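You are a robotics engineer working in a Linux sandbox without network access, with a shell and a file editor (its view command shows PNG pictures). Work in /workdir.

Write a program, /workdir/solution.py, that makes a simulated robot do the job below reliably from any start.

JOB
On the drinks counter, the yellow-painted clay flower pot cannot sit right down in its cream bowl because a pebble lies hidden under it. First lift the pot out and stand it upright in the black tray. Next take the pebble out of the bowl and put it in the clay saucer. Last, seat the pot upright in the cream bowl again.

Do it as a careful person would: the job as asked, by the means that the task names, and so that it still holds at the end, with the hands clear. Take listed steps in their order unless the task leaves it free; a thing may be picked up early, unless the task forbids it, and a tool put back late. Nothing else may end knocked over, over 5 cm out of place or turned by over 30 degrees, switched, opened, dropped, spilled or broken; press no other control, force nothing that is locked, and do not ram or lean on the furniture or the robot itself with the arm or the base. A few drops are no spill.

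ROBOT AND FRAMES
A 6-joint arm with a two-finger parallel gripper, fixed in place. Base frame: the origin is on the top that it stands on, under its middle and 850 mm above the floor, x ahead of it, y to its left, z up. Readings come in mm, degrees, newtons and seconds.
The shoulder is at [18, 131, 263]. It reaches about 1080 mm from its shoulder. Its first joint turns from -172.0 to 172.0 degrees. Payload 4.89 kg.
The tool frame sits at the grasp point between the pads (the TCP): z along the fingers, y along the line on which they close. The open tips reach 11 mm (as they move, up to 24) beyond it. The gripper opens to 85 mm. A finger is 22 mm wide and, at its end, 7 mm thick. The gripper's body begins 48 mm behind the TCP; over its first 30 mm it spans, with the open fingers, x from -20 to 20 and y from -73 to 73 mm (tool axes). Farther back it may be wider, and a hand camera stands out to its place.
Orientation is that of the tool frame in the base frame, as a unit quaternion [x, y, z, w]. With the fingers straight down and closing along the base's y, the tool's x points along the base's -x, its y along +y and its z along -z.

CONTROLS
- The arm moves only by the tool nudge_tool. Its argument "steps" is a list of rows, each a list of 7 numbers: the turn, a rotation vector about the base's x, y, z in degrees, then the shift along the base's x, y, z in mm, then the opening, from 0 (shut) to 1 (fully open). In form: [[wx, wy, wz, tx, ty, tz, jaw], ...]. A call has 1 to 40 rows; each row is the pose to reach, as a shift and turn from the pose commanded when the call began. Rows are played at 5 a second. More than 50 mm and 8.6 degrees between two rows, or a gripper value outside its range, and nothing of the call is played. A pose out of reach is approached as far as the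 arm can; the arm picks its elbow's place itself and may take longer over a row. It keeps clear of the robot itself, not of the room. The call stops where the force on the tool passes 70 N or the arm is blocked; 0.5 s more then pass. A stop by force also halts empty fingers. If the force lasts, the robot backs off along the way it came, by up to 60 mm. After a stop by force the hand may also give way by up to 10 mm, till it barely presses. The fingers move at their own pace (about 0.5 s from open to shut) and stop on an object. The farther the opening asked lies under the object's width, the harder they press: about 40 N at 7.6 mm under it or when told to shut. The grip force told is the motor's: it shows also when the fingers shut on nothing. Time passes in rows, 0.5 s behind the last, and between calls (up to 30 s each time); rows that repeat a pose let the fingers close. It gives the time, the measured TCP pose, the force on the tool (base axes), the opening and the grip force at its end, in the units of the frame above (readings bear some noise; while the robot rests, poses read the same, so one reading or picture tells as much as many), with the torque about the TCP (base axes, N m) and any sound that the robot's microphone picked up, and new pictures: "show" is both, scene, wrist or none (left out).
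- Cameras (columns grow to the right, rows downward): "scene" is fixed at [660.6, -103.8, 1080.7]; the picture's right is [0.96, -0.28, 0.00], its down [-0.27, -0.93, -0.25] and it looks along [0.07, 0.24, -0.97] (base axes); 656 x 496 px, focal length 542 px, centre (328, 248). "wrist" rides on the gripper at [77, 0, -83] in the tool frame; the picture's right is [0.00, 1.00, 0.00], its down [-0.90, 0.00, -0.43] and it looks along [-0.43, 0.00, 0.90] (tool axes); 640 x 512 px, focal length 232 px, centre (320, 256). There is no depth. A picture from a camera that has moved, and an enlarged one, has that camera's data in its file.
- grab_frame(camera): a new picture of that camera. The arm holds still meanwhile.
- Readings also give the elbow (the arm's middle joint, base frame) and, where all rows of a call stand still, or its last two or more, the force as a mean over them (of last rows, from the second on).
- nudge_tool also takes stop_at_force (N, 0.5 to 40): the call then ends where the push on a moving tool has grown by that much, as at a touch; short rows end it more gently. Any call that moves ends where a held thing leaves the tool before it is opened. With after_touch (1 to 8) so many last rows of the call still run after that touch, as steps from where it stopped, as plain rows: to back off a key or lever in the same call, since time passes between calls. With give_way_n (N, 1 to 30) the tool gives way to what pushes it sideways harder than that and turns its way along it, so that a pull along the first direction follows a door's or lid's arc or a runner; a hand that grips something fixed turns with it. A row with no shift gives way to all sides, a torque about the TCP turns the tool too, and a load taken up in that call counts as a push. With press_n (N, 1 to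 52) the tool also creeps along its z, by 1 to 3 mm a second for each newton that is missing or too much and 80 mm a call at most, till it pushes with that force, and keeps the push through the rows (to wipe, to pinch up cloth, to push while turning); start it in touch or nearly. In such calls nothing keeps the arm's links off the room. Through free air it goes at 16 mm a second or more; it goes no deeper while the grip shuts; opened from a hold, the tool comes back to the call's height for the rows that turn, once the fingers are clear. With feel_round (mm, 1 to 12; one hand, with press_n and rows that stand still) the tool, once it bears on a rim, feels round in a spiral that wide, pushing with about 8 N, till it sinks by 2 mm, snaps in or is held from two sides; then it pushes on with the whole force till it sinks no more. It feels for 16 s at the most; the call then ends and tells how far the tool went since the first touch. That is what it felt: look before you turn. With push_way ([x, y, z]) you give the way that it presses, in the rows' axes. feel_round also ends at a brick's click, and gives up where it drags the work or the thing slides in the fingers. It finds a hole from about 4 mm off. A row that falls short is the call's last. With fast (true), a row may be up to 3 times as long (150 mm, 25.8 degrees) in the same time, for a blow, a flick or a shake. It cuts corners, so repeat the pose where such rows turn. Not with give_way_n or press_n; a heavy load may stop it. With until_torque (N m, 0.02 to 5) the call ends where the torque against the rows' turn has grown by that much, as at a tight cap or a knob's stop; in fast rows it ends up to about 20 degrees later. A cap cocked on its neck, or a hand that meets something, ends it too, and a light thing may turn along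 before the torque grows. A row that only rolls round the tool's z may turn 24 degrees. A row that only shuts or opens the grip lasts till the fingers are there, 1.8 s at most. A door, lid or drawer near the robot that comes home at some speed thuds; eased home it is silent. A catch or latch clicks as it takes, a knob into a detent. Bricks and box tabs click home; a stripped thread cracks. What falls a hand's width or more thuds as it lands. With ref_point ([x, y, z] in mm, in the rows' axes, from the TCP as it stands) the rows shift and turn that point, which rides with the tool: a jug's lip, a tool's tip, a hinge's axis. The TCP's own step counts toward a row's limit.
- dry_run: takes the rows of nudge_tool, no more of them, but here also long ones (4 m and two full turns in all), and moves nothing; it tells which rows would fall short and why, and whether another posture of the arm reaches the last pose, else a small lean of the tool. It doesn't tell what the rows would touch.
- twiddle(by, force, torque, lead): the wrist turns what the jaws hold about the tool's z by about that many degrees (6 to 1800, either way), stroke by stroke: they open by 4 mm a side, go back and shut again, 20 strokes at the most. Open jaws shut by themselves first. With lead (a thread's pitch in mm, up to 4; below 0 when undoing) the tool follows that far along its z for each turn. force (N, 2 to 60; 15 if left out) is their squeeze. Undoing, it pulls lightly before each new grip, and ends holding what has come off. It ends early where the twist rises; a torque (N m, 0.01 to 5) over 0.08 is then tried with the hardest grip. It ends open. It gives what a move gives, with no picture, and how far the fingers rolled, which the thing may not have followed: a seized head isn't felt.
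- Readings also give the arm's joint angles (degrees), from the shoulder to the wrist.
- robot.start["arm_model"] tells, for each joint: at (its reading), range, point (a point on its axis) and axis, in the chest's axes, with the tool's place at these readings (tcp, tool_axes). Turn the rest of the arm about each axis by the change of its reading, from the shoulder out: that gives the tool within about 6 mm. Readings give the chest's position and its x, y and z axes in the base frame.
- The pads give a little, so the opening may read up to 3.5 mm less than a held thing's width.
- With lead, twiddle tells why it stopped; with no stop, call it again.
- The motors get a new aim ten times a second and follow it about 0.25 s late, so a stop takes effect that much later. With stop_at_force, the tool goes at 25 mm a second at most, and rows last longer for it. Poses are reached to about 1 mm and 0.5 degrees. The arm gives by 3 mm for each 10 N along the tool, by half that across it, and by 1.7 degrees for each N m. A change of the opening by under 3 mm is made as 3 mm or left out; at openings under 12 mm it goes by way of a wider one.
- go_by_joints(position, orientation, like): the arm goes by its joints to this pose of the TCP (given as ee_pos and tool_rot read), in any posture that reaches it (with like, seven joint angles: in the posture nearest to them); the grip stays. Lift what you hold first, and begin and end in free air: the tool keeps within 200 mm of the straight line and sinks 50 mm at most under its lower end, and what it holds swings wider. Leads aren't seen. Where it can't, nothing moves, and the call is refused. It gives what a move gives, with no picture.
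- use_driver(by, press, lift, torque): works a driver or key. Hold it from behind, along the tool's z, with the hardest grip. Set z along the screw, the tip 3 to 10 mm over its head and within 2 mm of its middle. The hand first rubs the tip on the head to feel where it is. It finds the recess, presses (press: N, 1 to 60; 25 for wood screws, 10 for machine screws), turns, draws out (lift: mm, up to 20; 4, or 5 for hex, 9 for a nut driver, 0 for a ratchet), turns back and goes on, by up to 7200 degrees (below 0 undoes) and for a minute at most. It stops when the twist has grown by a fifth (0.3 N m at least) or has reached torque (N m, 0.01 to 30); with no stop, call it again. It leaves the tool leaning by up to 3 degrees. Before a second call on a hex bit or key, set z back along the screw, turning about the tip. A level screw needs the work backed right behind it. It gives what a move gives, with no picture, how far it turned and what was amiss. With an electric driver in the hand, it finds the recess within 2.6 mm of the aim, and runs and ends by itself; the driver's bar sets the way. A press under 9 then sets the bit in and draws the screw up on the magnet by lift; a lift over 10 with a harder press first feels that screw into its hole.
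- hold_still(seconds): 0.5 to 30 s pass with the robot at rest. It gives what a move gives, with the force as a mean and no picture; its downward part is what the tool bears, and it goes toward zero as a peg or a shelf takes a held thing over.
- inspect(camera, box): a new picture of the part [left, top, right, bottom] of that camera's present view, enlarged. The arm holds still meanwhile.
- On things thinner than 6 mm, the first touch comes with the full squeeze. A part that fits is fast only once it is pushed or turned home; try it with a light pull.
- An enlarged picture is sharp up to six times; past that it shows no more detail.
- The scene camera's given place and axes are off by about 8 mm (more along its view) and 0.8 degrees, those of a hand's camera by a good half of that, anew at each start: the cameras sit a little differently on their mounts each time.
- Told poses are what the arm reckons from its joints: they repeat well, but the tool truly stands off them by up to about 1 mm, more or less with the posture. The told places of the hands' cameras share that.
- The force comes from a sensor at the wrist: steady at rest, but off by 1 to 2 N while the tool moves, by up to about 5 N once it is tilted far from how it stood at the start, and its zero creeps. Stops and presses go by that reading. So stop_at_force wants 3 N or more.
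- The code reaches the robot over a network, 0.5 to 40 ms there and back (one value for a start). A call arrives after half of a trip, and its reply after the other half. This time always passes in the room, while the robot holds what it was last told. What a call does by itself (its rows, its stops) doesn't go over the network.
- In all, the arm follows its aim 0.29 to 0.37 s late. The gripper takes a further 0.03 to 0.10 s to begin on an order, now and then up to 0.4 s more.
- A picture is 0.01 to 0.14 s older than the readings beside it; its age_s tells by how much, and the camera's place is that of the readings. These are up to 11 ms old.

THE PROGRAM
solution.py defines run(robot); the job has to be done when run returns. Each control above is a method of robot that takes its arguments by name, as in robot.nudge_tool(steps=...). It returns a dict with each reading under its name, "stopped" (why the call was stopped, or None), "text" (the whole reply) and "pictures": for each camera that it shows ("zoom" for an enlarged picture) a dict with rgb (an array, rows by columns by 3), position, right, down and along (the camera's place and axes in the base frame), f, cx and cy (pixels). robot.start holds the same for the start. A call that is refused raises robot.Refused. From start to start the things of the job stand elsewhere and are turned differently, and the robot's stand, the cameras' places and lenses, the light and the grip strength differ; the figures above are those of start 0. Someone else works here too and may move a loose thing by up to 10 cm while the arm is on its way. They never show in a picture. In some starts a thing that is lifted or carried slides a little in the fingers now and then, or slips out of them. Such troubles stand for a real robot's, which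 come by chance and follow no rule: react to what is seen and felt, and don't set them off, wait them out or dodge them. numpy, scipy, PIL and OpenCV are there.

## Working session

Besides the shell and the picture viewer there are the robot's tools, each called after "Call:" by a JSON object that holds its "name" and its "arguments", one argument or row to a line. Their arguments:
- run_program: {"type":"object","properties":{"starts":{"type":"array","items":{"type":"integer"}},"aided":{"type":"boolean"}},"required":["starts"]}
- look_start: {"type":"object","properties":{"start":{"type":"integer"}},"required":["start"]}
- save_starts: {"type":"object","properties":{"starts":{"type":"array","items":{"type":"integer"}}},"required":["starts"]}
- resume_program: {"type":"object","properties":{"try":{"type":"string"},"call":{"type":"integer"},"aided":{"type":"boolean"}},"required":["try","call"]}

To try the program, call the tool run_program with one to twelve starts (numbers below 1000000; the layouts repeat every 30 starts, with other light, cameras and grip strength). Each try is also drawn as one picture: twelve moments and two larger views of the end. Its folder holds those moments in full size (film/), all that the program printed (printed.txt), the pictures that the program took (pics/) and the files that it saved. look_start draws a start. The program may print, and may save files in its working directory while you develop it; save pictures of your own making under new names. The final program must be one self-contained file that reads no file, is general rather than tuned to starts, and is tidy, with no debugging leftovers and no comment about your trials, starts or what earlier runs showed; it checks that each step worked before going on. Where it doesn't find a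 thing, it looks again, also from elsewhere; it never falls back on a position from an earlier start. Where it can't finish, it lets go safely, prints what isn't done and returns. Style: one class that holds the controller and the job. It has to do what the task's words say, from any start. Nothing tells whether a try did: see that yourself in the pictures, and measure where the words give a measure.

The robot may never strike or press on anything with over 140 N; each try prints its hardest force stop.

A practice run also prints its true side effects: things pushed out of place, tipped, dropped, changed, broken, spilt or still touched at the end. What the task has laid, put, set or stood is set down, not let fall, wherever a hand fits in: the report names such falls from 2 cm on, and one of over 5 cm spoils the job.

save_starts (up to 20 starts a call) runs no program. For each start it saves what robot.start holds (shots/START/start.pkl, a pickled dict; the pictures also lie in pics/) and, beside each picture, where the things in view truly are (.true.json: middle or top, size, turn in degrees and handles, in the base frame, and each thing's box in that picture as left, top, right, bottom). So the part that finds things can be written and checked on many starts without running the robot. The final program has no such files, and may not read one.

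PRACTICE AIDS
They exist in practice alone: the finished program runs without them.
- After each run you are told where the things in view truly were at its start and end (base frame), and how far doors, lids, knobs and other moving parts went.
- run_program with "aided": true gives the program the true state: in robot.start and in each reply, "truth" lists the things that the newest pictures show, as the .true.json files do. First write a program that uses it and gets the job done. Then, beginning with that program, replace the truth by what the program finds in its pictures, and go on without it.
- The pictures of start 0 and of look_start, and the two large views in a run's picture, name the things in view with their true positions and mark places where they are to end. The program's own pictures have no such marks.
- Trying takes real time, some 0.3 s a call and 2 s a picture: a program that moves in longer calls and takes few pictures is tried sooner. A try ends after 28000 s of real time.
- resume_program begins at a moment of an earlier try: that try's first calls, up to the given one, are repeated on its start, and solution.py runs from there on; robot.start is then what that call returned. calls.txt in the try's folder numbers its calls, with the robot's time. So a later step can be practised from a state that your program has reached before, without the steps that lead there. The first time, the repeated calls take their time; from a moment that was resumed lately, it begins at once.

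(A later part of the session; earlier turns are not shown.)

Call:
{"name": "run_program", "arguments": {
  "starts": [0,6,11,12,13,14,15,16,17,18,19,21],
  "aided": true
}}

```text
start 0: the program ran to its end; ended at 193 s after 119 calls; force stops 0; side effects: none; picture: runs/010_start0/film.png
truly, at the start (base frame, mm): painted flower pot middle [887.0, 79.0, 107.0], turned -89.0 degrees; soil block tray middle [693.0, 39.0, 43.0], turned 55.0 degrees; large clay saucer middle [1114.0, 81.0, 41.0], turned 10.0 degrees; snack bowl middle [906.0, 80.0, 61.0], turned -90.0 degrees
truly, at the end (base frame, mm): painted flower pot middle [900.0, 82.0, 88.0], turned -97.0 degrees; soil block tray middle [693.0, 39.0, 43.0], turned 55.0 degrees; painted pebble middle [1109.0, 82.0, 48.0], turned -9.0 degrees; large clay saucer middle [1114.0, 81.0, 41.0], turned 10.0 degrees; snack bowl middle [901.0, 82.0, 61.0], turned -92.0 degrees; kettle lid middle [705.0, -211.0, 245.0], turned to -0.0 degrees (shut 0.0, open 82.0); popcorn maker switch middle [1014.0, -204.0, 163.0], turned to -0.0 degrees (shut 0.0, open 44.0); kettle switch middle [653.0, -113.0, 68.0], turned to 0.0 degrees (shut 0.0, open 14.0); kettle middle [677.0, -210.0, 144.0], turned -180.0 degrees; kettle base middle [708.0, -210.0, 42.0], turned 180.0 degrees; spoons drawer middle [1050.0, 36.0, -93.0], slid to 0.0 (shut 0.0, open 330.0)
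truly, parts that move: kettle lid turns from 0 (shut) to 82 (open) degrees: -0 at the start, -0 to -0 on the way, -0 at the end; popcorn maker switch turns from 0 (shut) to 44 (open) degrees: -0 at the start, -0 to -0 on the way, -0 at the end; kettle switch turns from 0 (shut) to 14 (open) degrees: 0 at the start, 0 to 0 on the way, 0 at the end; spoons drawer slides from 0 (shut) to 330 (open) mm: 0 at the start, 0 to 0 on the way, 0 at the end; drink mats drawer slides from 0 (shut) to 330 (open) mm: 0 at the start, 0 to 0 on the way, 0 at the end
Setback: the pebble slipped out of the fingers
Setback: the bowl cannot be measured
Done: the pebble lies in the saucer and the pot sits upright in the bowl.

start 6: the program ran to its end; ended at 149 s after 89 calls; force stops 0; side effects: none; picture: runs/010_start6/film.png
truly, at the start (base frame, mm): painted flower pot middle [851.0, 49.0, 107.0], turned -89.0 degrees; soil block tray middle [481.0, 1.0, 43.0], turned -94.0 degrees; painted pebble middle [871.0, 51.0, 46.0], turned -89.0 degrees; large clay saucer middle [1064.0, 136.0, 41.0], turned -3.0 degrees; snack bowl middle [870.0, 50.0, 61.0], turned -90.0 degrees; kettle lid middle [804.0, -211.0, 245.0], turned to -0.0 degrees (shut 0.0, open 82.0); kettle switch middle [752.0, -114.0, 68.0], turned to 0.0 degrees (shut 0.0, open 14.0)
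truly, at the end (base frame, mm): painted flower pot middle [871.0, 49.0, 88.0], turned -91.0 degrees; soil block tray middle [481.0, 1.0, 43.0], turned -94.0 degrees; painted pebble middle [1065.0, 130.0, 48.0], turned -10.0 degrees; large clay saucer middle [1064.0, 136.0, 41.0], turned -3.0 degrees; snack bowl middle [870.0, 49.0, 61.0], turned -90.0 degrees; kettle lid middle [804.0, -211.0, 245.0], turned to -0.0 degrees (shut 0.0, open 82.0); kettle switch middle [752.0, -114.0, 68.0], turned to 0.0 degrees (shut 0.0, open 14.0); kettle middle [776.0, -210.0, 144.0], turned 180.0 degrees; kettle base middle [808.0, -210.0, 42.0], turned 180.0 degrees; popcorn maker switch middle [1114.0, -204.0, 163.0], turned to -0.0 degrees (shut 0.0, open 44.0)
truly, parts that move: kettle lid turns from 0 (shut) to 82 (open) degrees: -0 at the start, -0 to -0 on the way, -0 at the end; kettle switch turns from 0 (shut) to 14 (open) degrees: 0 at the start, 0 to 0 on the way, 0 at the end; popcorn maker switch turns from 0 (shut) to 44 (open) degrees: -0 at the start, -0 to -0 on the way, -0 at the end; spoons drawer slides from 0 (shut) to 330 (open) mm: 0 at the start, 0 to 0 on the way, 0 at the end; drink mats drawer slides from 0 (shut) to 330 (open) mm: 0 at the start, 0 to 0 on the way, 0 at the end
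Done: the pebble lies in the saucer and the pot sits upright in the bowl.

start 11: the program ran to its end; ended at 215 s after 131 calls; force stops 0; side effects: none; picture: runs/010_start11/film.png
truly, at the start (base frame, mm): painted flower pot middle [870.0, 79.0, 107.0], turned -89.0 degrees; soil block tray middle [559.0, 89.0, 43.0], turned -43.0 degrees; large clay saucer middle [1112.0, 80.0, 41.0], turned -27.0 degrees; snack bowl middle [889.0, 80.0, 61.0], turned -90.0 degrees
truly, at the end (base frame, mm): painted flower pot middle [887.0, 77.0, 88.0], turned -95.0 degrees; soil block tray middle [559.0, 89.0, 43.0], turned -43.0 degrees; painted pebble middle [1111.0, 82.0, 48.0], turned -24.0 degrees; large clay saucer middle [1112.0, 80.0, 41.0], turned -27.0 degrees; snack bowl middle [887.0, 77.0, 61.0], turned -92.0 degrees; kettle lid middle [705.0, -211.0, 245.0], turned to -0.0 degrees (shut 0.0, open 82.0); popcorn maker switch middle [1014.0, -204.0, 163.0], turned to -0.0 degrees (shut 0.0, open 44.0); kettle switch middle [653.0, -113.0, 68.0], turned to 0.0 degrees (shut 0.0, open 14.0); kettle middle [677.0, -210.0, 144.0], turned -180.0 degrees; kettle base middle [708.0, -210.0, 42.0], turned 180.0 degrees
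truly, parts that move: kettle lid turns from 0 (shut) to 82 (open) degrees: -0 at the start, -0 to -0 on the way, -0 at the end; popcorn maker switch turns from 0 (shut) to 44 (open) degrees: -0 at the start, -0 to -0 on the way, -0 at the end; kettle switch turns from 0 (shut) to 14 (open) degrees: 0 at the start, 0 to 0 on the way, 0 at the end; spoons drawer slides from 0 (shut) to 330 (open) mm: 0 at the start, 0 to 0 on the way, 0 at the end
Setback: the pebble slipped out of the fingers
Setback: the pebble slipped out of the fingers
Setback: the pebble slipped out of the fingers
Done: the pebble lies in the saucer and the pot sits upright in the bowl.

start 12: the program ran to its end; ended at 152 s after 89 calls; force stops 0; side effects: none; picture: runs/010_start12/film.png
truly, at the start (base frame, mm): painted flower pot middle [659.0, -547.0, 107.0], turned -134.0 degrees; soil block tray middle [453.0, -335.0, 43.0], turned -162.0 degrees; large clay saucer middle [876.0, -642.0, 41.0], turned 53.0 degrees; snack bowl middle [673.0, -560.0, 61.0], turned -135.0 degrees; patio heater dial middle [106.0, -735.0, 425.0], turned to -0.0 degrees (shut 0.0, open 140.0); kettle lid middle [349.0, -647.0, 245.0], turned to -0.0 degrees (shut 0.0, open 82.0); festoon dimmer dial middle [184.0, -813.0, 425.0], turned to -0.0 degrees (shut 0.0, open 140.0); kettle middle [330.0, -627.0, 144.0], turned 135.0 degrees; kettle switch middle [381.0, -542.0, 68.0], turned to 0.0 degrees (shut 0.0, open 14.0)
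truly, at the end (base frame, mm): painted flower pot middle [673.0, -557.0, 88.0], turned -140.0 degrees; soil block tray middle [453.0, -335.0, 43.0], turned -162.0 degrees; painted pebble middle [879.0, -645.0, 48.0], turned -56.0 degrees; large clay saucer middle [876.0, -642.0, 41.0], turned 53.0 degrees; snack bowl middle [673.0, -557.0, 61.0], turned -136.0 degrees; kettle lid middle [349.0, -647.0, 245.0], turned to -0.0 degrees (shut 0.0, open 82.0); popcorn maker switch middle [573.0, -861.0, 163.0], turned to -0.0 degrees (shut 0.0, open 44.0); kettle switch middle [381.0, -542.0, 68.0], turned to 0.0 degrees (shut 0.0, open 14.0); kettle middle [330.0, -627.0, 144.0], turned 135.0 degrees; kettle base middle [352.0, -649.0, 42.0], turned 135.0 degrees
truly, parts that move: patio heater dial turns from 0 (shut) to 140 (open) degrees: -0 at the start, -0 to -0 on the way, -0 at the end; kettle lid turns from 0 (shut) to 82 (open) degrees: -0 at the start, -0 to -0 on the way, -0 at the end; festoon dimmer dial turns from 0 (shut) to 140 (open) degrees: -0 at the start, -0 to -0 on the way, -0 at the end; kettle switch turns from 0 (shut) to 14 (open) degrees: 0 at the start, 0 to 0 on the way, 0 at the end; popcorn maker switch turns from 0 (shut) to 44 (open) degrees: -0 at the start, -0 to -0 on the way, -0 at the end; spoons drawer slides from 0 (shut) to 330 (open) mm: 0 at the start, 0 to 0 on the way, 0 at the end
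Done: the pebble lies in the saucer and the pot sits upright in the bowl.

start 13: the program ran to its end; ended at 150 s after 87 calls; force stops 0; side effects: none; picture: runs/010_start13/film.png
truly, at the start (base frame, mm): painted flower pot middle [739.0, 79.0, 107.0], turned -89.0 degrees; soil block tray middle [366.0, 43.0, 43.0], turned -176.0 degrees; large clay saucer middle [1008.0, -53.0, 41.0], turned -78.0 degrees; snack bowl middle [758.0, 80.0, 61.0], turned -90.0 degrees
truly, at the end (base frame, mm): painted flower pot middle [758.0, 80.0, 88.0], turned -94.0 degrees; soil block tray middle [366.0, 43.0, 43.0], turned -176.0 degrees; painted pebble middle [1006.0, -51.0, 48.0], turned -67.0 degrees; large clay saucer middle [1008.0, -53.0, 41.0], turned -78.0 degrees; snack bowl middle [758.0, 80.0, 61.0], turned -91.0 degrees; kettle lid middle [755.0, -211.0, 245.0], turned to -0.0 degrees (shut 0.0, open 82.0); kettle switch middle [703.0, -113.0, 68.0], turned to 0.0 degrees (shut 0.0, open 14.0); kettle middle [727.0, -210.0, 144.0], turned -180.0 degrees; kettle base middle [758.0, -210.0, 42.0], turned 180.0 degrees
truly, parts that move: kettle lid turns from 0 (shut) to 82 (open) degrees: -0 at the start, -0 to -0 on the way, -0 at the end; kettle switch turns from 0 (shut) to 14 (open) degrees: 0 at the start, 0 to 0 on the way, 0 at the end; popcorn maker switch turns from 0 (shut) to 44 (open) degrees: -0 at the start, -0 to -0 on the way, -0 at the end; drink mats drawer slides from 0 (shut) to 330 (open) mm: 0 at the start, 0 to 0 on the way, 0 at the end; spoons drawer slides from 0 (shut) to 330 (open) mm: 0 at the start, 0 to 0 on the way, 0 at the end
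Done: the pebble lies in the saucer and the pot sits upright in the bowl.

start 14: the program ran to its end; ended at 159 s after 90 calls; force stops 0; side effects: none; picture: runs/010_start14/film.png
truly, at the start (base frame, mm): painted flower pot middle [621.0, -512.0, 107.0], turned -134.0 degrees; soil block tray middle [272.0, -348.0, 43.0], turned 175.0 degrees; large clay saucer middle [858.0, -677.0, 41.0], turned -110.0 degrees; snack bowl middle [635.0, -525.0, 61.0], turned -135.0 degrees; kettle switch middle [452.0, -542.0, 68.0], turned to 0.0 degrees (shut 0.0, open 14.0); kettle lid middle [420.0, -647.0, 245.0], turned to -0.0 degrees (shut 0.0, open 82.0)
truly, at the end (base frame, mm): painted flower pot middle [635.0, -523.0, 88.0], turned -140.0 degrees; soil block tray middle [272.0, -348.0, 43.0], turned 175.0 degrees; painted pebble middle [856.0, -677.0, 48.0], turned -60.0 degrees; large clay saucer middle [858.0, -677.0, 41.0], turned -110.0 degrees; snack bowl middle [634.0, -523.0, 61.0], turned -135.0 degrees; kettle lid middle [420.0, -647.0, 245.0], turned to -0.0 degrees (shut 0.0, open 82.0); kettle switch middle [452.0, -542.0, 68.0], turned to 0.0 degrees (shut 0.0, open 14.0); kettle middle [401.0, -627.0, 144.0], turned 135.0 degrees; kettle base middle [423.0, -649.0, 42.0], turned 135.0 degrees; popcorn maker switch middle [644.0, -861.0, 163.0], turned to -0.0 degrees (shut 0.0, open 44.0)
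truly, parts that move: kettle switch turns from 0 (shut) to 14 (open) degrees: 0 at the start, 0 to 0 on the way, 0 at the end; kettle lid turns from 0 (shut) to 82 (open) degrees: -0 at the start, -0 to -0 on the way, -0 at the end; popcorn maker switch turns from 0 (shut) to 44 (open) degrees: -0 at the start, -0 to -0 on the way, -0 at the end; patio heater dial turns from 0 (shut) to 140 (open) degrees: -0 at the start, -0 to -0 on the way, -0 at the end
Done: the pebble lies in the saucer and the pot sits upright in the bowl.

start 15: the program ran to its end; ended at 169 s after 103 calls; force stops 0; side effects: none; picture: runs/010_start15/film.png
truly, at the start (base frame, mm): painted flower pot middle [677.0, 79.0, 107.0], turned -89.0 degrees; soil block tray middle [435.0, -108.0, 43.0], turned 61.0 degrees; large clay saucer middle [968.0, 12.0, 41.0], turned -45.0 degrees; snack bowl middle [696.0, 80.0, 61.0], turned -90.0 degrees; kettle lid middle [804.0, -211.0, 245.0], turned to -0.0 degrees (shut 0.0, open 82.0); kettle switch middle [752.0, -114.0, 68.0], turned to 0.0 degrees (shut 0.0, open 14.0); kettle middle [776.0, -210.0, 144.0], turned 180.0 degrees
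truly, at the end (base frame, mm): painted flower pot middle [695.0, 80.0, 88.0], turned -95.0 degrees; soil block tray middle [435.0, -108.0, 43.0], turned 61.0 degrees; painted pebble middle [968.0, 13.0, 48.0], turned -79.0 degrees; large clay saucer middle [968.0, 12.0, 41.0], turned -45.0 degrees; snack bowl middle [695.0, 81.0, 61.0], turned -91.0 degrees; kettle lid middle [804.0, -211.0, 245.0], turned to -0.0 degrees (shut 0.0, open 82.0); kettle switch middle [752.0, -114.0, 68.0], turned to 0.0 degrees (shut 0.0, open 14.0); kettle middle [776.0, -210.0, 144.0], turned 180.0 degrees; kettle base middle [808.0, -210.0, 42.0], turned 180.0 degrees; drink mats drawer middle [597.0, 36.0, -93.0], slid to 0.0 (shut 0.0, open 330.0)
truly, parts that move: kettle lid turns from 0 (shut) to 82 (open) degrees: -0 at the start, -0 to -0 on the way, -0 at the end; kettle switch turns from 0 (shut) to 14 (open) degrees: 0 at the start, 0 to 0 on the way, 0 at the end; drink mats drawer slides from 0 (shut) to 330 (open) mm: 0 at the start, 0 to 0 on the way, 0 at the end; patio heater dial turns from 0 (shut) to 140 (open) degrees: -0 at the start, -0 to -0 on the way, -0 at the end
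Setback: the pebble slipped out of the fingers
Done: the pebble lies in the saucer and the pot sits upright in the bowl.

start 16: the program ran to its end; ended at 154 s after 88 calls; force stops 0; side effects: none; picture: runs/010_start16/film.png
truly, at the start (base frame, mm): painted flower pot middle [564.0, -497.0, 107.0], turned -134.0 degrees; soil block tray middle [255.0, -306.0, 43.0], turned -65.0 degrees; large clay saucer middle [800.0, -706.0, 41.0], turned -51.0 degrees; snack bowl middle [578.0, -510.0, 61.0], turned -135.0 degrees; patio heater dial middle [106.0, -735.0, 425.0], turned to -0.0 degrees (shut 0.0, open 140.0); kettle lid middle [349.0, -647.0, 245.0], turned to -0.0 degrees (shut 0.0, open 82.0); festoon dimmer dial middle [184.0, -813.0, 425.0], turned to -0.0 degrees (shut 0.0, open 140.0); kettle middle [330.0, -627.0, 144.0], turned 135.0 degrees; kettle switch middle [381.0, -542.0, 68.0], turned to 0.0 degrees (shut 0.0, open 14.0); kettle base middle [352.0, -649.0, 42.0], turned 135.0 degrees
truly, at the end (base frame, mm): painted flower pot middle [578.0, -510.0, 88.0], turned -129.0 degrees; soil block tray middle [255.0, -306.0, 43.0], turned -65.0 degrees; painted pebble middle [798.0, -706.0, 48.0], turned -62.0 degrees; large clay saucer middle [800.0, -706.0, 41.0], turned -51.0 degrees; snack bowl middle [578.0, -511.0, 61.0], turned -136.0 degrees; kettle lid middle [349.0, -647.0, 245.0], turned to -0.0 degrees (shut 0.0, open 82.0); kettle switch middle [381.0, -542.0, 68.0], turned to 0.0 degrees (shut 0.0, open 14.0); kettle middle [330.0, -627.0, 144.0], turned 135.0 degrees; kettle base middle [352.0, -649.0, 42.0], turned 135.0 degrees; popcorn maker switch middle [573.0, -861.0, 163.0], turned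 to -0.0 degrees (shut 0.0, open 44.0)
truly, parts that move: patio heater dial turns from 0 (shut) to 140 (open) degrees: -0 at the start, -0 to -0 on the way, -0 at the end; kettle lid turns from 0 (shut) to 82 (open) degrees: -0 at the start, -0 to -0 on the way, -0 at the end; festoon dimmer dial turns from 0 (shut) to 140 (open) degrees: -0 at the start, -0 to -0 on the way, -0 at the end; kettle switch turns from 0 (shut) to 14 (open) degrees: 0 at the start, 0 to 0 on the way, 0 at the end; popcorn maker switch turns from 0 (shut) to 44 (open) degrees: -0 at the start, -0 to -0 on the way, -0 at the end; spoons drawer slides from 0 (shut) to 330 (open) mm: 0 at the start, 0 to 0 on the way, 0 at the end; drink mats drawer slides from 0 (shut) to 330 (open) mm: 0 at the start, 0 to 0 on the way, 0 at the end
Done: the pebble lies in the saucer and the pot sits upright in the bowl.

start 17: the program ran to its end; ended at 153 s after 89 calls; force stops 0; side effects: none; picture: runs/010_start17/film.png
truly, at the start (base frame, mm): painted flower pot middle [768.0, 79.0, 107.0], turned -89.0 degrees; soil block tray middle [509.0, 74.0, 43.0], turned 107.0 degrees; large clay saucer middle [1003.0, 35.0, 41.0], turned 154.0 degrees; snack bowl middle [787.0, 80.0, 61.0], turned -90.0 degrees
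truly, at the end (base frame, mm): painted flower pot middle [786.0, 79.0, 88.0], turned -95.0 degrees; soil block tray middle [509.0, 74.0, 43.0], turned 107.0 degrees; painted pebble middle [1003.0, 37.0, 48.0], turned -68.0 degrees; large clay saucer middle [1003.0, 35.0, 41.0], turned 154.0 degrees; snack bowl middle [786.0, 80.0, 61.0], turned -91.0 degrees; kettle lid middle [755.0, -211.0, 245.0], turned to -0.0 degrees (shut 0.0, open 82.0); kettle switch middle [703.0, -113.0, 68.0], turned to 0.0 degrees (shut 0.0, open 14.0); kettle middle [727.0, -210.0, 144.0], turned -180.0 degrees; kettle base middle [758.0, -210.0, 42.0], turned 180.0 degrees; popcorn maker switch middle [1064.0, -204.0, 163.0], turned to -0.0 degrees (shut 0.0, open 44.0)
truly, parts that move: kettle lid turns from 0 (shut) to 82 (open) degrees: -0 at the start, -0 to -0 on the way, -0 at the end; kettle switch turns from 0 (shut) to 14 (open) degrees: 0 at the start, 0 to 0 on the way, 0 at the end; popcorn maker switch turns from 0 (shut) to 44 (open) degrees: -0 at the start, -0 to -0 on the way, -0 at the end; spoons drawer slides from 0 (shut) to 330 (open) mm: 0 at the start, 0 to 0 on the way, 0 at the end; drink mats drawer slides from 0 (shut) to 330 (open) mm: 0 at the start, 0 to 0 on the way, 0 at the end
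Done: the pebble lies in the saucer and the pot sits upright in the bowl.

start 18: the program ran to its end; ended at 153 s after 89 calls; force stops 0; side effects: none; picture: runs/010_start18/film.png
truly, at the start (base frame, mm): painted flower pot middle [744.0, 79.0, 107.0], turned -89.0 degrees; soil block tray middle [474.0, 95.0, 43.0], turned -83.0 degrees; large clay saucer middle [1109.0, 149.0, 41.0], turned -88.0 degrees; snack bowl middle [763.0, 80.0, 61.0], turned -90.0 degrees; patio heater dial middle [745.0, -445.0, 425.0], turned to -0.0 degrees (shut 0.0, open 140.0); kettle lid middle [854.0, -211.0, 245.0], turned to -0.0 degrees (shut 0.0, open 82.0); festoon dimmer dial middle [855.0, -445.0, 425.0], turned to -0.0 degrees (shut 0.0, open 140.0); kettle middle [826.0, -210.0, 144.0], turned 180.0 degrees; kettle switch middle [802.0, -114.0, 68.0], turned to 0.0 degrees (shut 0.0, open 14.0)
truly, at the end (base frame, mm): painted flower pot middle [761.0, 80.0, 88.0], turned -95.0 degrees; soil block tray middle [474.0, 95.0, 43.0], turned -83.0 degrees; painted pebble middle [1104.0, 148.0, 48.0], turned -16.0 degrees; large clay saucer middle [1109.0, 149.0, 41.0], turned -88.0 degrees; snack bowl middle [761.0, 79.0, 61.0], turned -91.0 degrees; kettle lid middle [854.0, -211.0, 245.0], turned to -0.0 degrees (shut 0.0, open 82.0); kettle switch middle [802.0, -114.0, 68.0], turned to 0.0 degrees (shut 0.0, open 14.0); kettle middle [826.0, -210.0, 144.0], turned 180.0 degrees; kettle base middle [858.0, -210.0, 42.0], turned 180.0 degrees; drink mats drawer middle [647.0, 36.0, -93.0], slid to 0.0 (shut 0.0, open 330.0)
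truly, parts that move: patio heater dial turns from 0 (shut) to 140 (open) degrees: -0 at the start, -0 to -0 on the way, -0 at the end; kettle lid turns from 0 (shut) to 82 (open) degrees: -0 at the start, -0 to -0 on the way, -0 at the end; festoon dimmer dial turns from 0 (shut) to 140 (open) degrees: -0 at the start, -0 to -0 on the way, -0 at the end; kettle switch turns from 0 (shut) to 14 (open) degrees: 0 at the start, 0 to 0 on the way, 0 at the end; drink mats drawer slides from 0 (shut) to 330 (open) mm: 0 at the start, 0 to 0 on the way, 0 at the end; popcorn maker switch turns from 0 (shut) to 44 (open) degrees: -0 at the start, -0 to -0 on the way, -0 at the end; spoons drawer slides from 0 (shut) to 330 (open) mm: 0 at the start, 0 to 0 on the way, 0 at the end
Done: the pebble lies in the saucer and the pot sits upright in the bowl.

start 19: the program ran to its end; ended at 151 s after 89 calls; force stops 0; side effects: none; picture: runs/010_start19/film.png
truly, at the start (base frame, mm): painted flower pot middle [717.0, -463.0, 107.0], turned -134.0 degrees; soil block tray middle [541.0, -250.0, 43.0], turned 174.0 degrees; large clay saucer middle [897.0, -625.0, 41.0], turned 141.0 degrees; snack bowl middle [731.0, -476.0, 61.0], turned -135.0 degrees; kettle lid middle [420.0, -576.0, 245.0], turned to -0.0 degrees (shut 0.0, open 82.0); kettle middle [401.0, -556.0, 144.0], turned 135.0 degrees; patio heater dial middle [177.0, -665.0, 425.0], turned to -0.0 degrees (shut 0.0, open 140.0); kettle switch middle [452.0, -471.0, 68.0], turned to 0.0 degrees (shut 0.0, open 14.0); kettle base middle [423.0, -578.0, 42.0], turned 135.0 degrees
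truly, at the end (base frame, mm): painted flower pot middle [730.0, -473.0, 88.0], turned -135.0 degrees; soil block tray middle [541.0, -250.0, 43.0], turned 174.0 degrees; painted pebble middle [901.0, -635.0, 48.0], turned -52.0 degrees; large clay saucer middle [897.0, -625.0, 41.0], turned 141.0 degrees; snack bowl middle [731.0, -474.0, 61.0], turned -136.0 degrees; kettle switch middle [452.0, -471.0, 68.0], turned to 0.0 degrees (shut 0.0, open 14.0); popcorn maker switch middle [644.0, -790.0, 163.0], turned to -0.0 degrees (shut 0.0, open 44.0); kettle middle [401.0, -556.0, 144.0], turned 135.0 degrees; kettle base middle [423.0, -578.0, 42.0], turned 135.0 degrees
truly, parts that move: kettle lid turns from 0 (shut) to 82 (open) degrees: -0 at the start, -0 to -0 on the way, -0 at the end; patio heater dial turns from 0 (shut) to 140 (open) degrees: -0 at the start, -0 to -0 on the way, -0 at the end; kettle switch turns from 0 (shut) to 14 (open) degrees: 0 at the start, 0 to 0 on the way, 0 at the end; popcorn maker switch turns from 0 (shut) to 44 (open) degrees: -0 at the start, -0 to -0 on the way, -0 at the end; spoons drawer slides from 0 (shut) to 330 (open) mm: 0 at the start, 0 to 0 on the way, 0 at the end; drink mats drawer slides from 0 (shut) to 330 (open) mm: 0 at the start, 0 to 0 on the way, 0 at the end
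Done: the pebble lies in the saucer and the pot sits upright in the bowl.

start 21: the program ran to its end; ended at 152 s after 89 calls; force stops 0; side effects: none; picture: runs/010_start21/film.png
truly, at the start (base frame, mm): painted flower pot middle [801.0, 25.0, 107.0], turned -89.0 degrees; soil block tray middle [418.0, -88.0, 43.0], turned -54.0 degrees; large clay saucer middle [994.0, 153.0, 41.0], turned 59.0 degrees; snack bowl middle [820.0, 26.0, 61.0], turned -90.0 degrees
truly, at the end (base frame, mm): painted flower pot middle [819.0, 27.0, 88.0], turned -86.0 degrees; soil block tray middle [418.0, -88.0, 43.0], turned -54.0 degrees; painted pebble middle [994.0, 156.0, 48.0], turned -53.0 degrees; large clay saucer middle [994.0, 153.0, 41.0], turned 59.0 degrees; snack bowl middle [820.0, 26.0, 61.0], turned -90.0 degrees; kettle lid middle [755.0, -211.0, 245.0], turned to -0.0 degrees (shut 0.0, open 82.0); kettle switch middle [703.0, -113.0, 68.0], turned to 0.0 degrees (shut 0.0, open 14.0); kettle middle [727.0, -210.0, 144.0], turned -180.0 degrees; kettle base middle [758.0, -210.0, 42.0], turned 180.0 degrees; popcorn maker switch middle [1064.0, -204.0, 163.0], turned to -0.0 degrees (shut 0.0, open 44.0)
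truly, parts that move: kettle lid turns from 0 (shut) to 82 (open) degrees: -0 at the start, -0 to -0 on the way, -0 at the end; kettle switch turns from 0 (shut) to 14 (open) degrees: 0 at the start, 0 to 0 on the way, 0 at the end; popcorn maker switch turns from 0 (shut) to 44 (open) degrees: -0 at the start, -0 to -0 on the way, -0 at the end; spoons drawer slides from 0 (shut) to 330 (open) mm: 0 at the start, 0 to 0 on the way, 0 at the end
Done: the pebble lies in the saucer and the pot sits upright in the bowl.
```

```bash
cd /workdir && ls && wc -l src/*.py && cat src/p0.py src/p1.py
```

```text
ba.py
build.py
col.py
core.py
dbg.py
hand.py
lg.sh
mont.py
my
pics
rec.py
runs
shots
solution.py
src
start0
summ.py
t1.py
t10.py
t2.py
t3.py
t4.py
t5.py
t6.py
t7.py
t8.py
t9.py
vw.py
  184 src/p0.py
  134 src/p1.py
  253 src/p2.py
  163 src/p3.py
  294 src/p4.py
 1028 total
"""Stand the flower pot in the tray, put the pebble in the saucer, seat the pot in its bowl.

Lengths are in mm, in the base frame. A pose is a pair: position and rotation matrix.
The scene camera tells roughly where things are; the wrist camera measures them just
before each grip and each set-down, and again afterwards to check the step.
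"""
import collections
import contextlib
import itertools

import cv2
import numpy as np
from scipy.optimize import least_squares
from scipy.spatial import cKDTree
from scipy.spatial.transform import Rotation

AHEAD, LEFT, UP = np.eye(3)
COUNTER = 30.0          # height of the counter top
FULL_GAP = 85.0
CAMERA_PLACE = np.array([77.0, 0.0, -83.0])     # wrist camera, tool frame
PAST_FINGERS = np.array([-0.3, 0.0, 0.954])     # its lines of sight past what is in front of it
PAST_POT = np.array([0.0, 0.0, 1.0])
POT_RADIUS, POT_HEIGHT, POT_FOOT = 59.5, 105.0, 38.0
BOWL_RADIUS, BOWL_TOP, BOWL_FLOOR = 71.0, COUNTER + 60, COUNTER + 4
SAUCER_RADIUS, SAUCER_TOP, SAUCER_FLOOR = 68.0, COUNTER + 20, COUNTER + 7
TRAY_HALF, TRAY_TOP, TRAY_FLOOR = (109.0, 69.0), COUNTER + 24, COUNTER + 4
PEBBLE_HALF = np.array([31.5, 20.5, 11.5])
WALL_RADIUS, WALL_FLARE, GRIP_DEPTH = 55.5, 11.0, 12.0   # where and how the pot's wall is pinched
OPEN_GAP = {"pot": 44.0, "pebble": 55.0}        # opening that clears the thing
SHUT_GAP = {"pot": 0.0, "pebble": 12.0}         # opening asked to hold it
HELD_GAP = {"pot": (2.0, 16.0), "pebble": (19.0, 52.0)}     # openings read while it is held
FORBIDDEN = 1e4         # cost of a pose that the arm must not take


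def unit(v):
    v = np.asarray(v, float)
    return v / np.maximum(np.linalg.norm(v, axis=-1, keepdims=True), 1e-9)


def flat(v):
    return np.asarray(v, float) * [1, 1, 0]


def norm(v):
    return np.linalg.norm(v, axis=-1)


def dot(a, b):
    return np.sum(a * b, axis=-1)


def ramp(x, zero, one):
    return np.clip((x - zero) / (one - zero), 0, 1)


def turn(vector):
    """Rotation matrix of a rotation vector in degrees."""
    return Rotation.from_rotvec(vector, degrees=True).as_matrix()


def turn_between(start, end):
    """Rotation vector in degrees that takes one orientation to another."""
    return Rotation.from_matrix(end @ np.swapaxes(start, -1, -2)).as_rotvec(degrees=True)


def angle(a, b):
    return np.degrees(np.arccos(np.clip(unit(a) @ unit(b), -1, 1)))


def swing(a, b):
    """The shortest rotation that takes direction a to direction b."""
    return turn(unit(np.cross(a, b)) * angle(a, b))


def ring(radius, z=0.0, count=48):
    """Points round a level circle, or an ellipse if two radii are given."""
    t = np.arange(count) * 2 * np.pi / count
    return np.c_[np.c_[np.cos(t), np.sin(t)] * radius, np.full(count, z)]


def rectangle(half, z=0.0):
    """Points round a level rectangle, leaving out its rounded corners."""
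    a, b = half
    s, t = np.linspace(-0.85, 0.85, 14), np.linspace(-0.75, 0.75, 10)
    points = [(a, b * k) for k in t] + [(-a * k, b) for k in s]
    points += [(-x, -y) for x, y in points]
    return np.c_[points, np.full(len(points), z)]


def grid(centre, half, step):
    """A level square of points."""
    s = np.arange(-(half // step), half // step + 1) * step
    return centre + np.array([(x, y, 0) for x in s for y in s], float)


def place(pose, points):
    return pose[0] + np.asarray(points, float) @ pose[1].T


def compose(outer, inner):
    return place(outer, inner[0]), outer[1] @ inner[1]


def invert(pose):
    return -pose[0] @ pose[1], pose[1].T


def shifted(pose, by):
    return pose[0] + by, pose[1]


def near(a, b, mm):
    """Whether two poses agree to so many mm and half as many degrees."""
    return norm(a[0] - b[0]) < mm and norm(turn_between(a[1], b[1])) < mm / 2


def rim_patches(outline, margin, colour, core):
    """A thing seen from above: its colour just inside the outline, and not just outside."""
    outward = unit(flat(np.cross(np.roll(outline, -1, 0) - np.roll(outline, 1, 0), UP)))[::2]
    outline = outline[::2]
    return [Patch(colour, 1, outline - margin * outward, 0.5, 4),
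            Patch(colour, 0, outline + 1.3 * margin * outward, 0.5, 4),
            Patch(core, 1, 0.55 * outline, 0.1, 12)]


def cone(lower, upper, rings, count=24):
    """Points on a cone's wall between two (radius, height) pairs."""
    return np.vstack([ring(r, z, count) for r, z in np.linspace(lower, upper, rings)])


# Points of a thing that should (wanted 1) or should not (0) show a colour class. With
# facing, only the points of a round wall count whose cosine to the camera is in that range.
Patch = collections.namedtuple("Patch", "colour wanted points weight strictness facing",
                               defaults=[None])

# Things in their own frames. The origin is the middle of the rim; for the pebble it is
# its middle, and for the kettle the middle of its foot.
PATCHES = {
    "pot": rim_patches(ring(POT_RADIUS), 8, "clay", "hollow"),
    "saucer": rim_patches(ring(SAUCER_RADIUS), 10, "clay", "shallow"),
    "bowl": rim_patches(ring(BOWL_RADIUS), 8, "cream", "cream"),
    "tray": rim_patches(rectangle(TRAY_HALF), 10, "black", "black"),
    "pebble": [Patch("stone", 1, ring(0.7 * PEBBLE_HALF[:2], 3, 16), 0.5, 3),
               Patch("stone", 0, ring(PEBBLE_HALF[:2] + 9, 0, 20), 0.5, 3),
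               Patch("turquoise", 1, ring(4, 11, 5), 0.4, 1)],
    "kettle": [Patch("cream", 1, cone((73, 40), (58, 190), 4), 1.0, 2.5, (0.0, 1.0)),
               Patch("cream", 0, cone((84, 60), (69, 180), 3), 1.5, 2.5, (-0.2, 0.2)),
               Patch("cold", 1, np.vstack([ring(48, 212, 12), ring(25, 218, 4)]), 0.3, 3)],
}
# The curves whose outermost points make a thing's silhouette, and the channel that drops there.
OUTLINES = {
    "pot": ("clay_edge", [ring(POT_RADIUS)]),
    "saucer": ("saucer_edge", [ring(SAUCER_RADIUS), ring(58, COUNTER - SAUCER_TOP)]),
    "bowl": ("cream_edge", [ring(BOWL_RADIUS), ring(60, -30)]),
    "tray": ("cold_edge", [rectangle(TRAY_HALF), rectangle((104, 64), COUNTER - TRAY_TOP)]),
    "pebble": ("stone_edge", [ring(PEBBLE_HALF[:2])]),
}
# Points on each thing's surface, for keeping the arm clear of it.
BODIES = {
    "pot": np.vstack([cone((POT_RADIUS - 1, -24), (POT_RADIUS, 0), 2),
                      cone((POT_FOOT, -POT_HEIGHT), (51, -45), 3)]),
    "saucer": ring(SAUCER_RADIUS, 3),
    "bowl": cone((60, -30), (BOWL_RADIUS + 1, 1), 2, 36),
    "tray": rectangle(TRAY_HALF),
    "pebble": np.vstack([ring(PEBBLE_HALF[:2], 0, 12), ring(10, -PEBBLE_HALF[2], 4)]),
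    "kettle": np.vstack([cone((79, 20), (60, 212), 14, 36), ring(40, 222, 16), ring(22, 238, 8),
                         ring(89, 22)]),
}
# How far a fit may stray from its guess: x, y, z, then degrees about the thing's own axes.
FREEDOM = {"pot": [15, 15, 10, 14, 14, 0], "saucer": [10, 10, 0.4, 0, 0, 0],
           "bowl": [10, 10, 0.4, 0, 0, 0], "tray": [10, 10, 0.4, 0, 0, 10],
           "pebble": [6, 6, 0.5, 0, 0, 20]}
# How far each camera may be from its told place (mm) and axes (degrees).
MOUNTING = {"wrist": np.array([5, 5, 10, 0.5, 0.5, 0.5]),
            "scene": np.array([8, 8, 16, 0.8, 0.8, 0.8])}
HEIGHTS = {"saucer": SAUCER_TOP, "bowl": BOWL_TOP, "tray": TRAY_TOP,
           "pebble": BOWL_FLOOR + PEBBLE_HALF[2], "kettle": COUNTER}


class Setback(Exception):
    """A step did not go as planned; the job looks again and repeats it."""


class Job:
    """The controller and the job."""

    def __init__(self, robot):
        self.robot = robot
        self.things = {}            # name -> pose, as last measured
        self.camera_errors = dict(wrist=np.zeros(6), scene=np.zeros(6))
        self.calibrated = False
        self.holding = None
        self.jaw = 1.0
        self.in_hand = None         # pose of the held thing in the tool frame
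        self.taken_at = None        # tool pose at which it was gripped
        self.note(robot.start)
        self.read_arm_model(robot.start)

    # ---------------------------------------------------------------- moving

    def note(self, reply):
        """Keep the readings of a reply."""
        if "ee_pos" in reply:
            self.pose = (np.array(reply["ee_pos"], float),
                         Rotation.from_quat(reply["tool_rot"]).as_matrix())
            self.gap = reply["finger_gap"]
            self.force = np.array(reply["contact_force"], float)
            if self.holding:
                self.things[self.holding] = compose(self.pose, self.in_hand)
        return reply

    def nudge(self, rows, **options):
        """Play rows of turn and shift at the present opening, and check the hold after them."""
        try:
            reply = self.note(self.robot.nudge_tool(steps=[[*row, self.jaw] for row in rows],
                                                    **options))
        except self.robot.Refused as refusal:
            raise Setback(f"a move was refused: {refusal}") from refusal
        if self.holding and self.gap < HELD_GAP[self.holding][0]:
            name, self.holding = self.holding, None
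            raise Setback(f"the {name} slipped out of the fingers")
        return reply

    def path(self, start, end, step):
        """Poses on the way between two, at most step mm apart; a fast way eases in and out."""
        first, last = self.to_arm(start), self.to_arm(end)
        positions, rotations = self.from_arm(np.linspace(first, last, 11))
        rows = 10 * max(norm(np.diff(positions, axis=0)).max() / step,
                        norm(turn_between(rotations[:-1], rotations[1:])).max() / min(7, step / 4))
        speed = np.ones(int(rows) + 1)
        if rows > 2 and step > 10:
            speed = np.r_[0.4, speed, 0.6, 0.25]
        share = np.cumsum(speed) / speed.sum()
        positions, rotations = self.from_arm(first + share[:, None] * (last - first))
        positions[:, 2] = start[0][2] + share * (end[0][2] - start[0][2])
        return positions, rotations

    def move(self, target, step=42.0, touch=None):
        """Go to a pose at step mm a row. With touch (N), tells whether the hand met something."""
        positions, rotations = self.path(self.pose, target, step)
        options = dict(stop_at_force=touch) if touch else {}
        for part in np.array_split(np.arange(len(positions)), len(positions) // 25 + 1):
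            rows = np.c_[turn_between(self.pose[1], rotations[part]), positions[part] - self.pose[0]]
            stopped = self.nudge(rows.tolist(), **options)["stopped"]
            if stopped and touch and "force" in stopped:
                return True
            if stopped or not near(self.pose, (positions[part[-1]], rotations[part[-1]]), 8):
                raise Setback(stopped or "the arm fell short of its aim")
        return False

    def set_gap(self, gap):
        self.jaw = float(np.clip(gap / FULL_GAP, 0, 1))
        self.nudge([[0] * 6] * 4)

    def raised(self, pose, height):
        """The pose at another height, drawn in as far as the arm's length demands."""
        arm = self.to_arm(shifted(pose, UP * (height - pose[0][2])))
        arm[1] = min(arm[1], np.sqrt(max((self.upper_arm + self.forearm - 7) ** 2 - arm[2] ** 2, 0)))
        return self.from_arm(arm)

    def travel(self, target):
        """Go to a pose by the shortest of a few routes that keeps the arm and its load clear."""
        start = self.pose
        routes = [[target]]
        for rise in (0, 15, 40, 90, 150, 220):
            top = max(start[0][2], target[0][2]) + rise
            first, last = self.raised(start, top), self.raised(target, top)
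            middle = (self.to_arm(first) + self.to_arm(last)) / 2
            routes += [[first, target], [first, last, target]]
            routes += [[first, self.from_arm(middle + [pan, 0, 0, 0, 0, 0]), last, target]
                       for pan in (-0.1, 0.1)]

        def cost(route):
            legs = list(zip([start] + route, route))
            poses = [np.concatenate(part) for part in zip(*(self.path(a, b, 10.0) for a, b in legs))]
            strain = self.strain(poses, tips=True, room=25)
            return strain.max() + 0.02 * (strain.sum() + sum(norm(b[0] - a[0]) for a, b in legs))

        for pose in min(routes, key=cost):
            if not near(self.pose, pose, 1.5):
                self.move(pose, 24.0 if self.holding else 42.0)

    def lower(self, target, tolerance):
        """Creep down to a pose; tells whether a touch ended it.

        A stop more than tolerance above the pose counts only if it repeats, as the force
        reading is noisy while the tool moves.
        """
        for _ in range(4):
            height = self.pose[0][2]
            if not self.move(target, 1.5, touch=4):
                return False
            if self.pose[0][2] < target[0][2] + tolerance or height - self.pose[0][2] < 1:
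                break
        return True

    def set_down(self, target, tolerance):
        """Lower the held thing until it touches, which has to be about at the target."""
        touched = self.lower(shifted(target, -UP * 12), 12 + tolerance)
        if not touched or self.pose[0][2] > target[0][2] + tolerance:
            raise Setback(f"the {self.holding} did not touch down where it should")

    def grasp(self, name):
        self.set_gap(SHUT_GAP[name])
        if not HELD_GAP[name][0] < self.gap < HELD_GAP[name][1]:
            self.set_gap(OPEN_GAP[name])
            raise Setback(f"the fingers missed the {name}")
        self.holding, self.taken_at = name, self.pose
        self.in_hand = compose(invert(self.pose), self.things[name])
        if name == "pebble":        # the fingers have centred it
            self.in_hand[0][1] = 0

    def release(self):
        """Open the fingers and draw them away."""
        name, self.holding = self.holding, None
        self.set_gap(max(OPEN_GAP[name], self.gap + 12))
        back = -self.pose[1][:, 2]
        self.move(shifted(self.pose, 60 * (back if name == "pot" else unit(back + 2 * UP))), 15)
```

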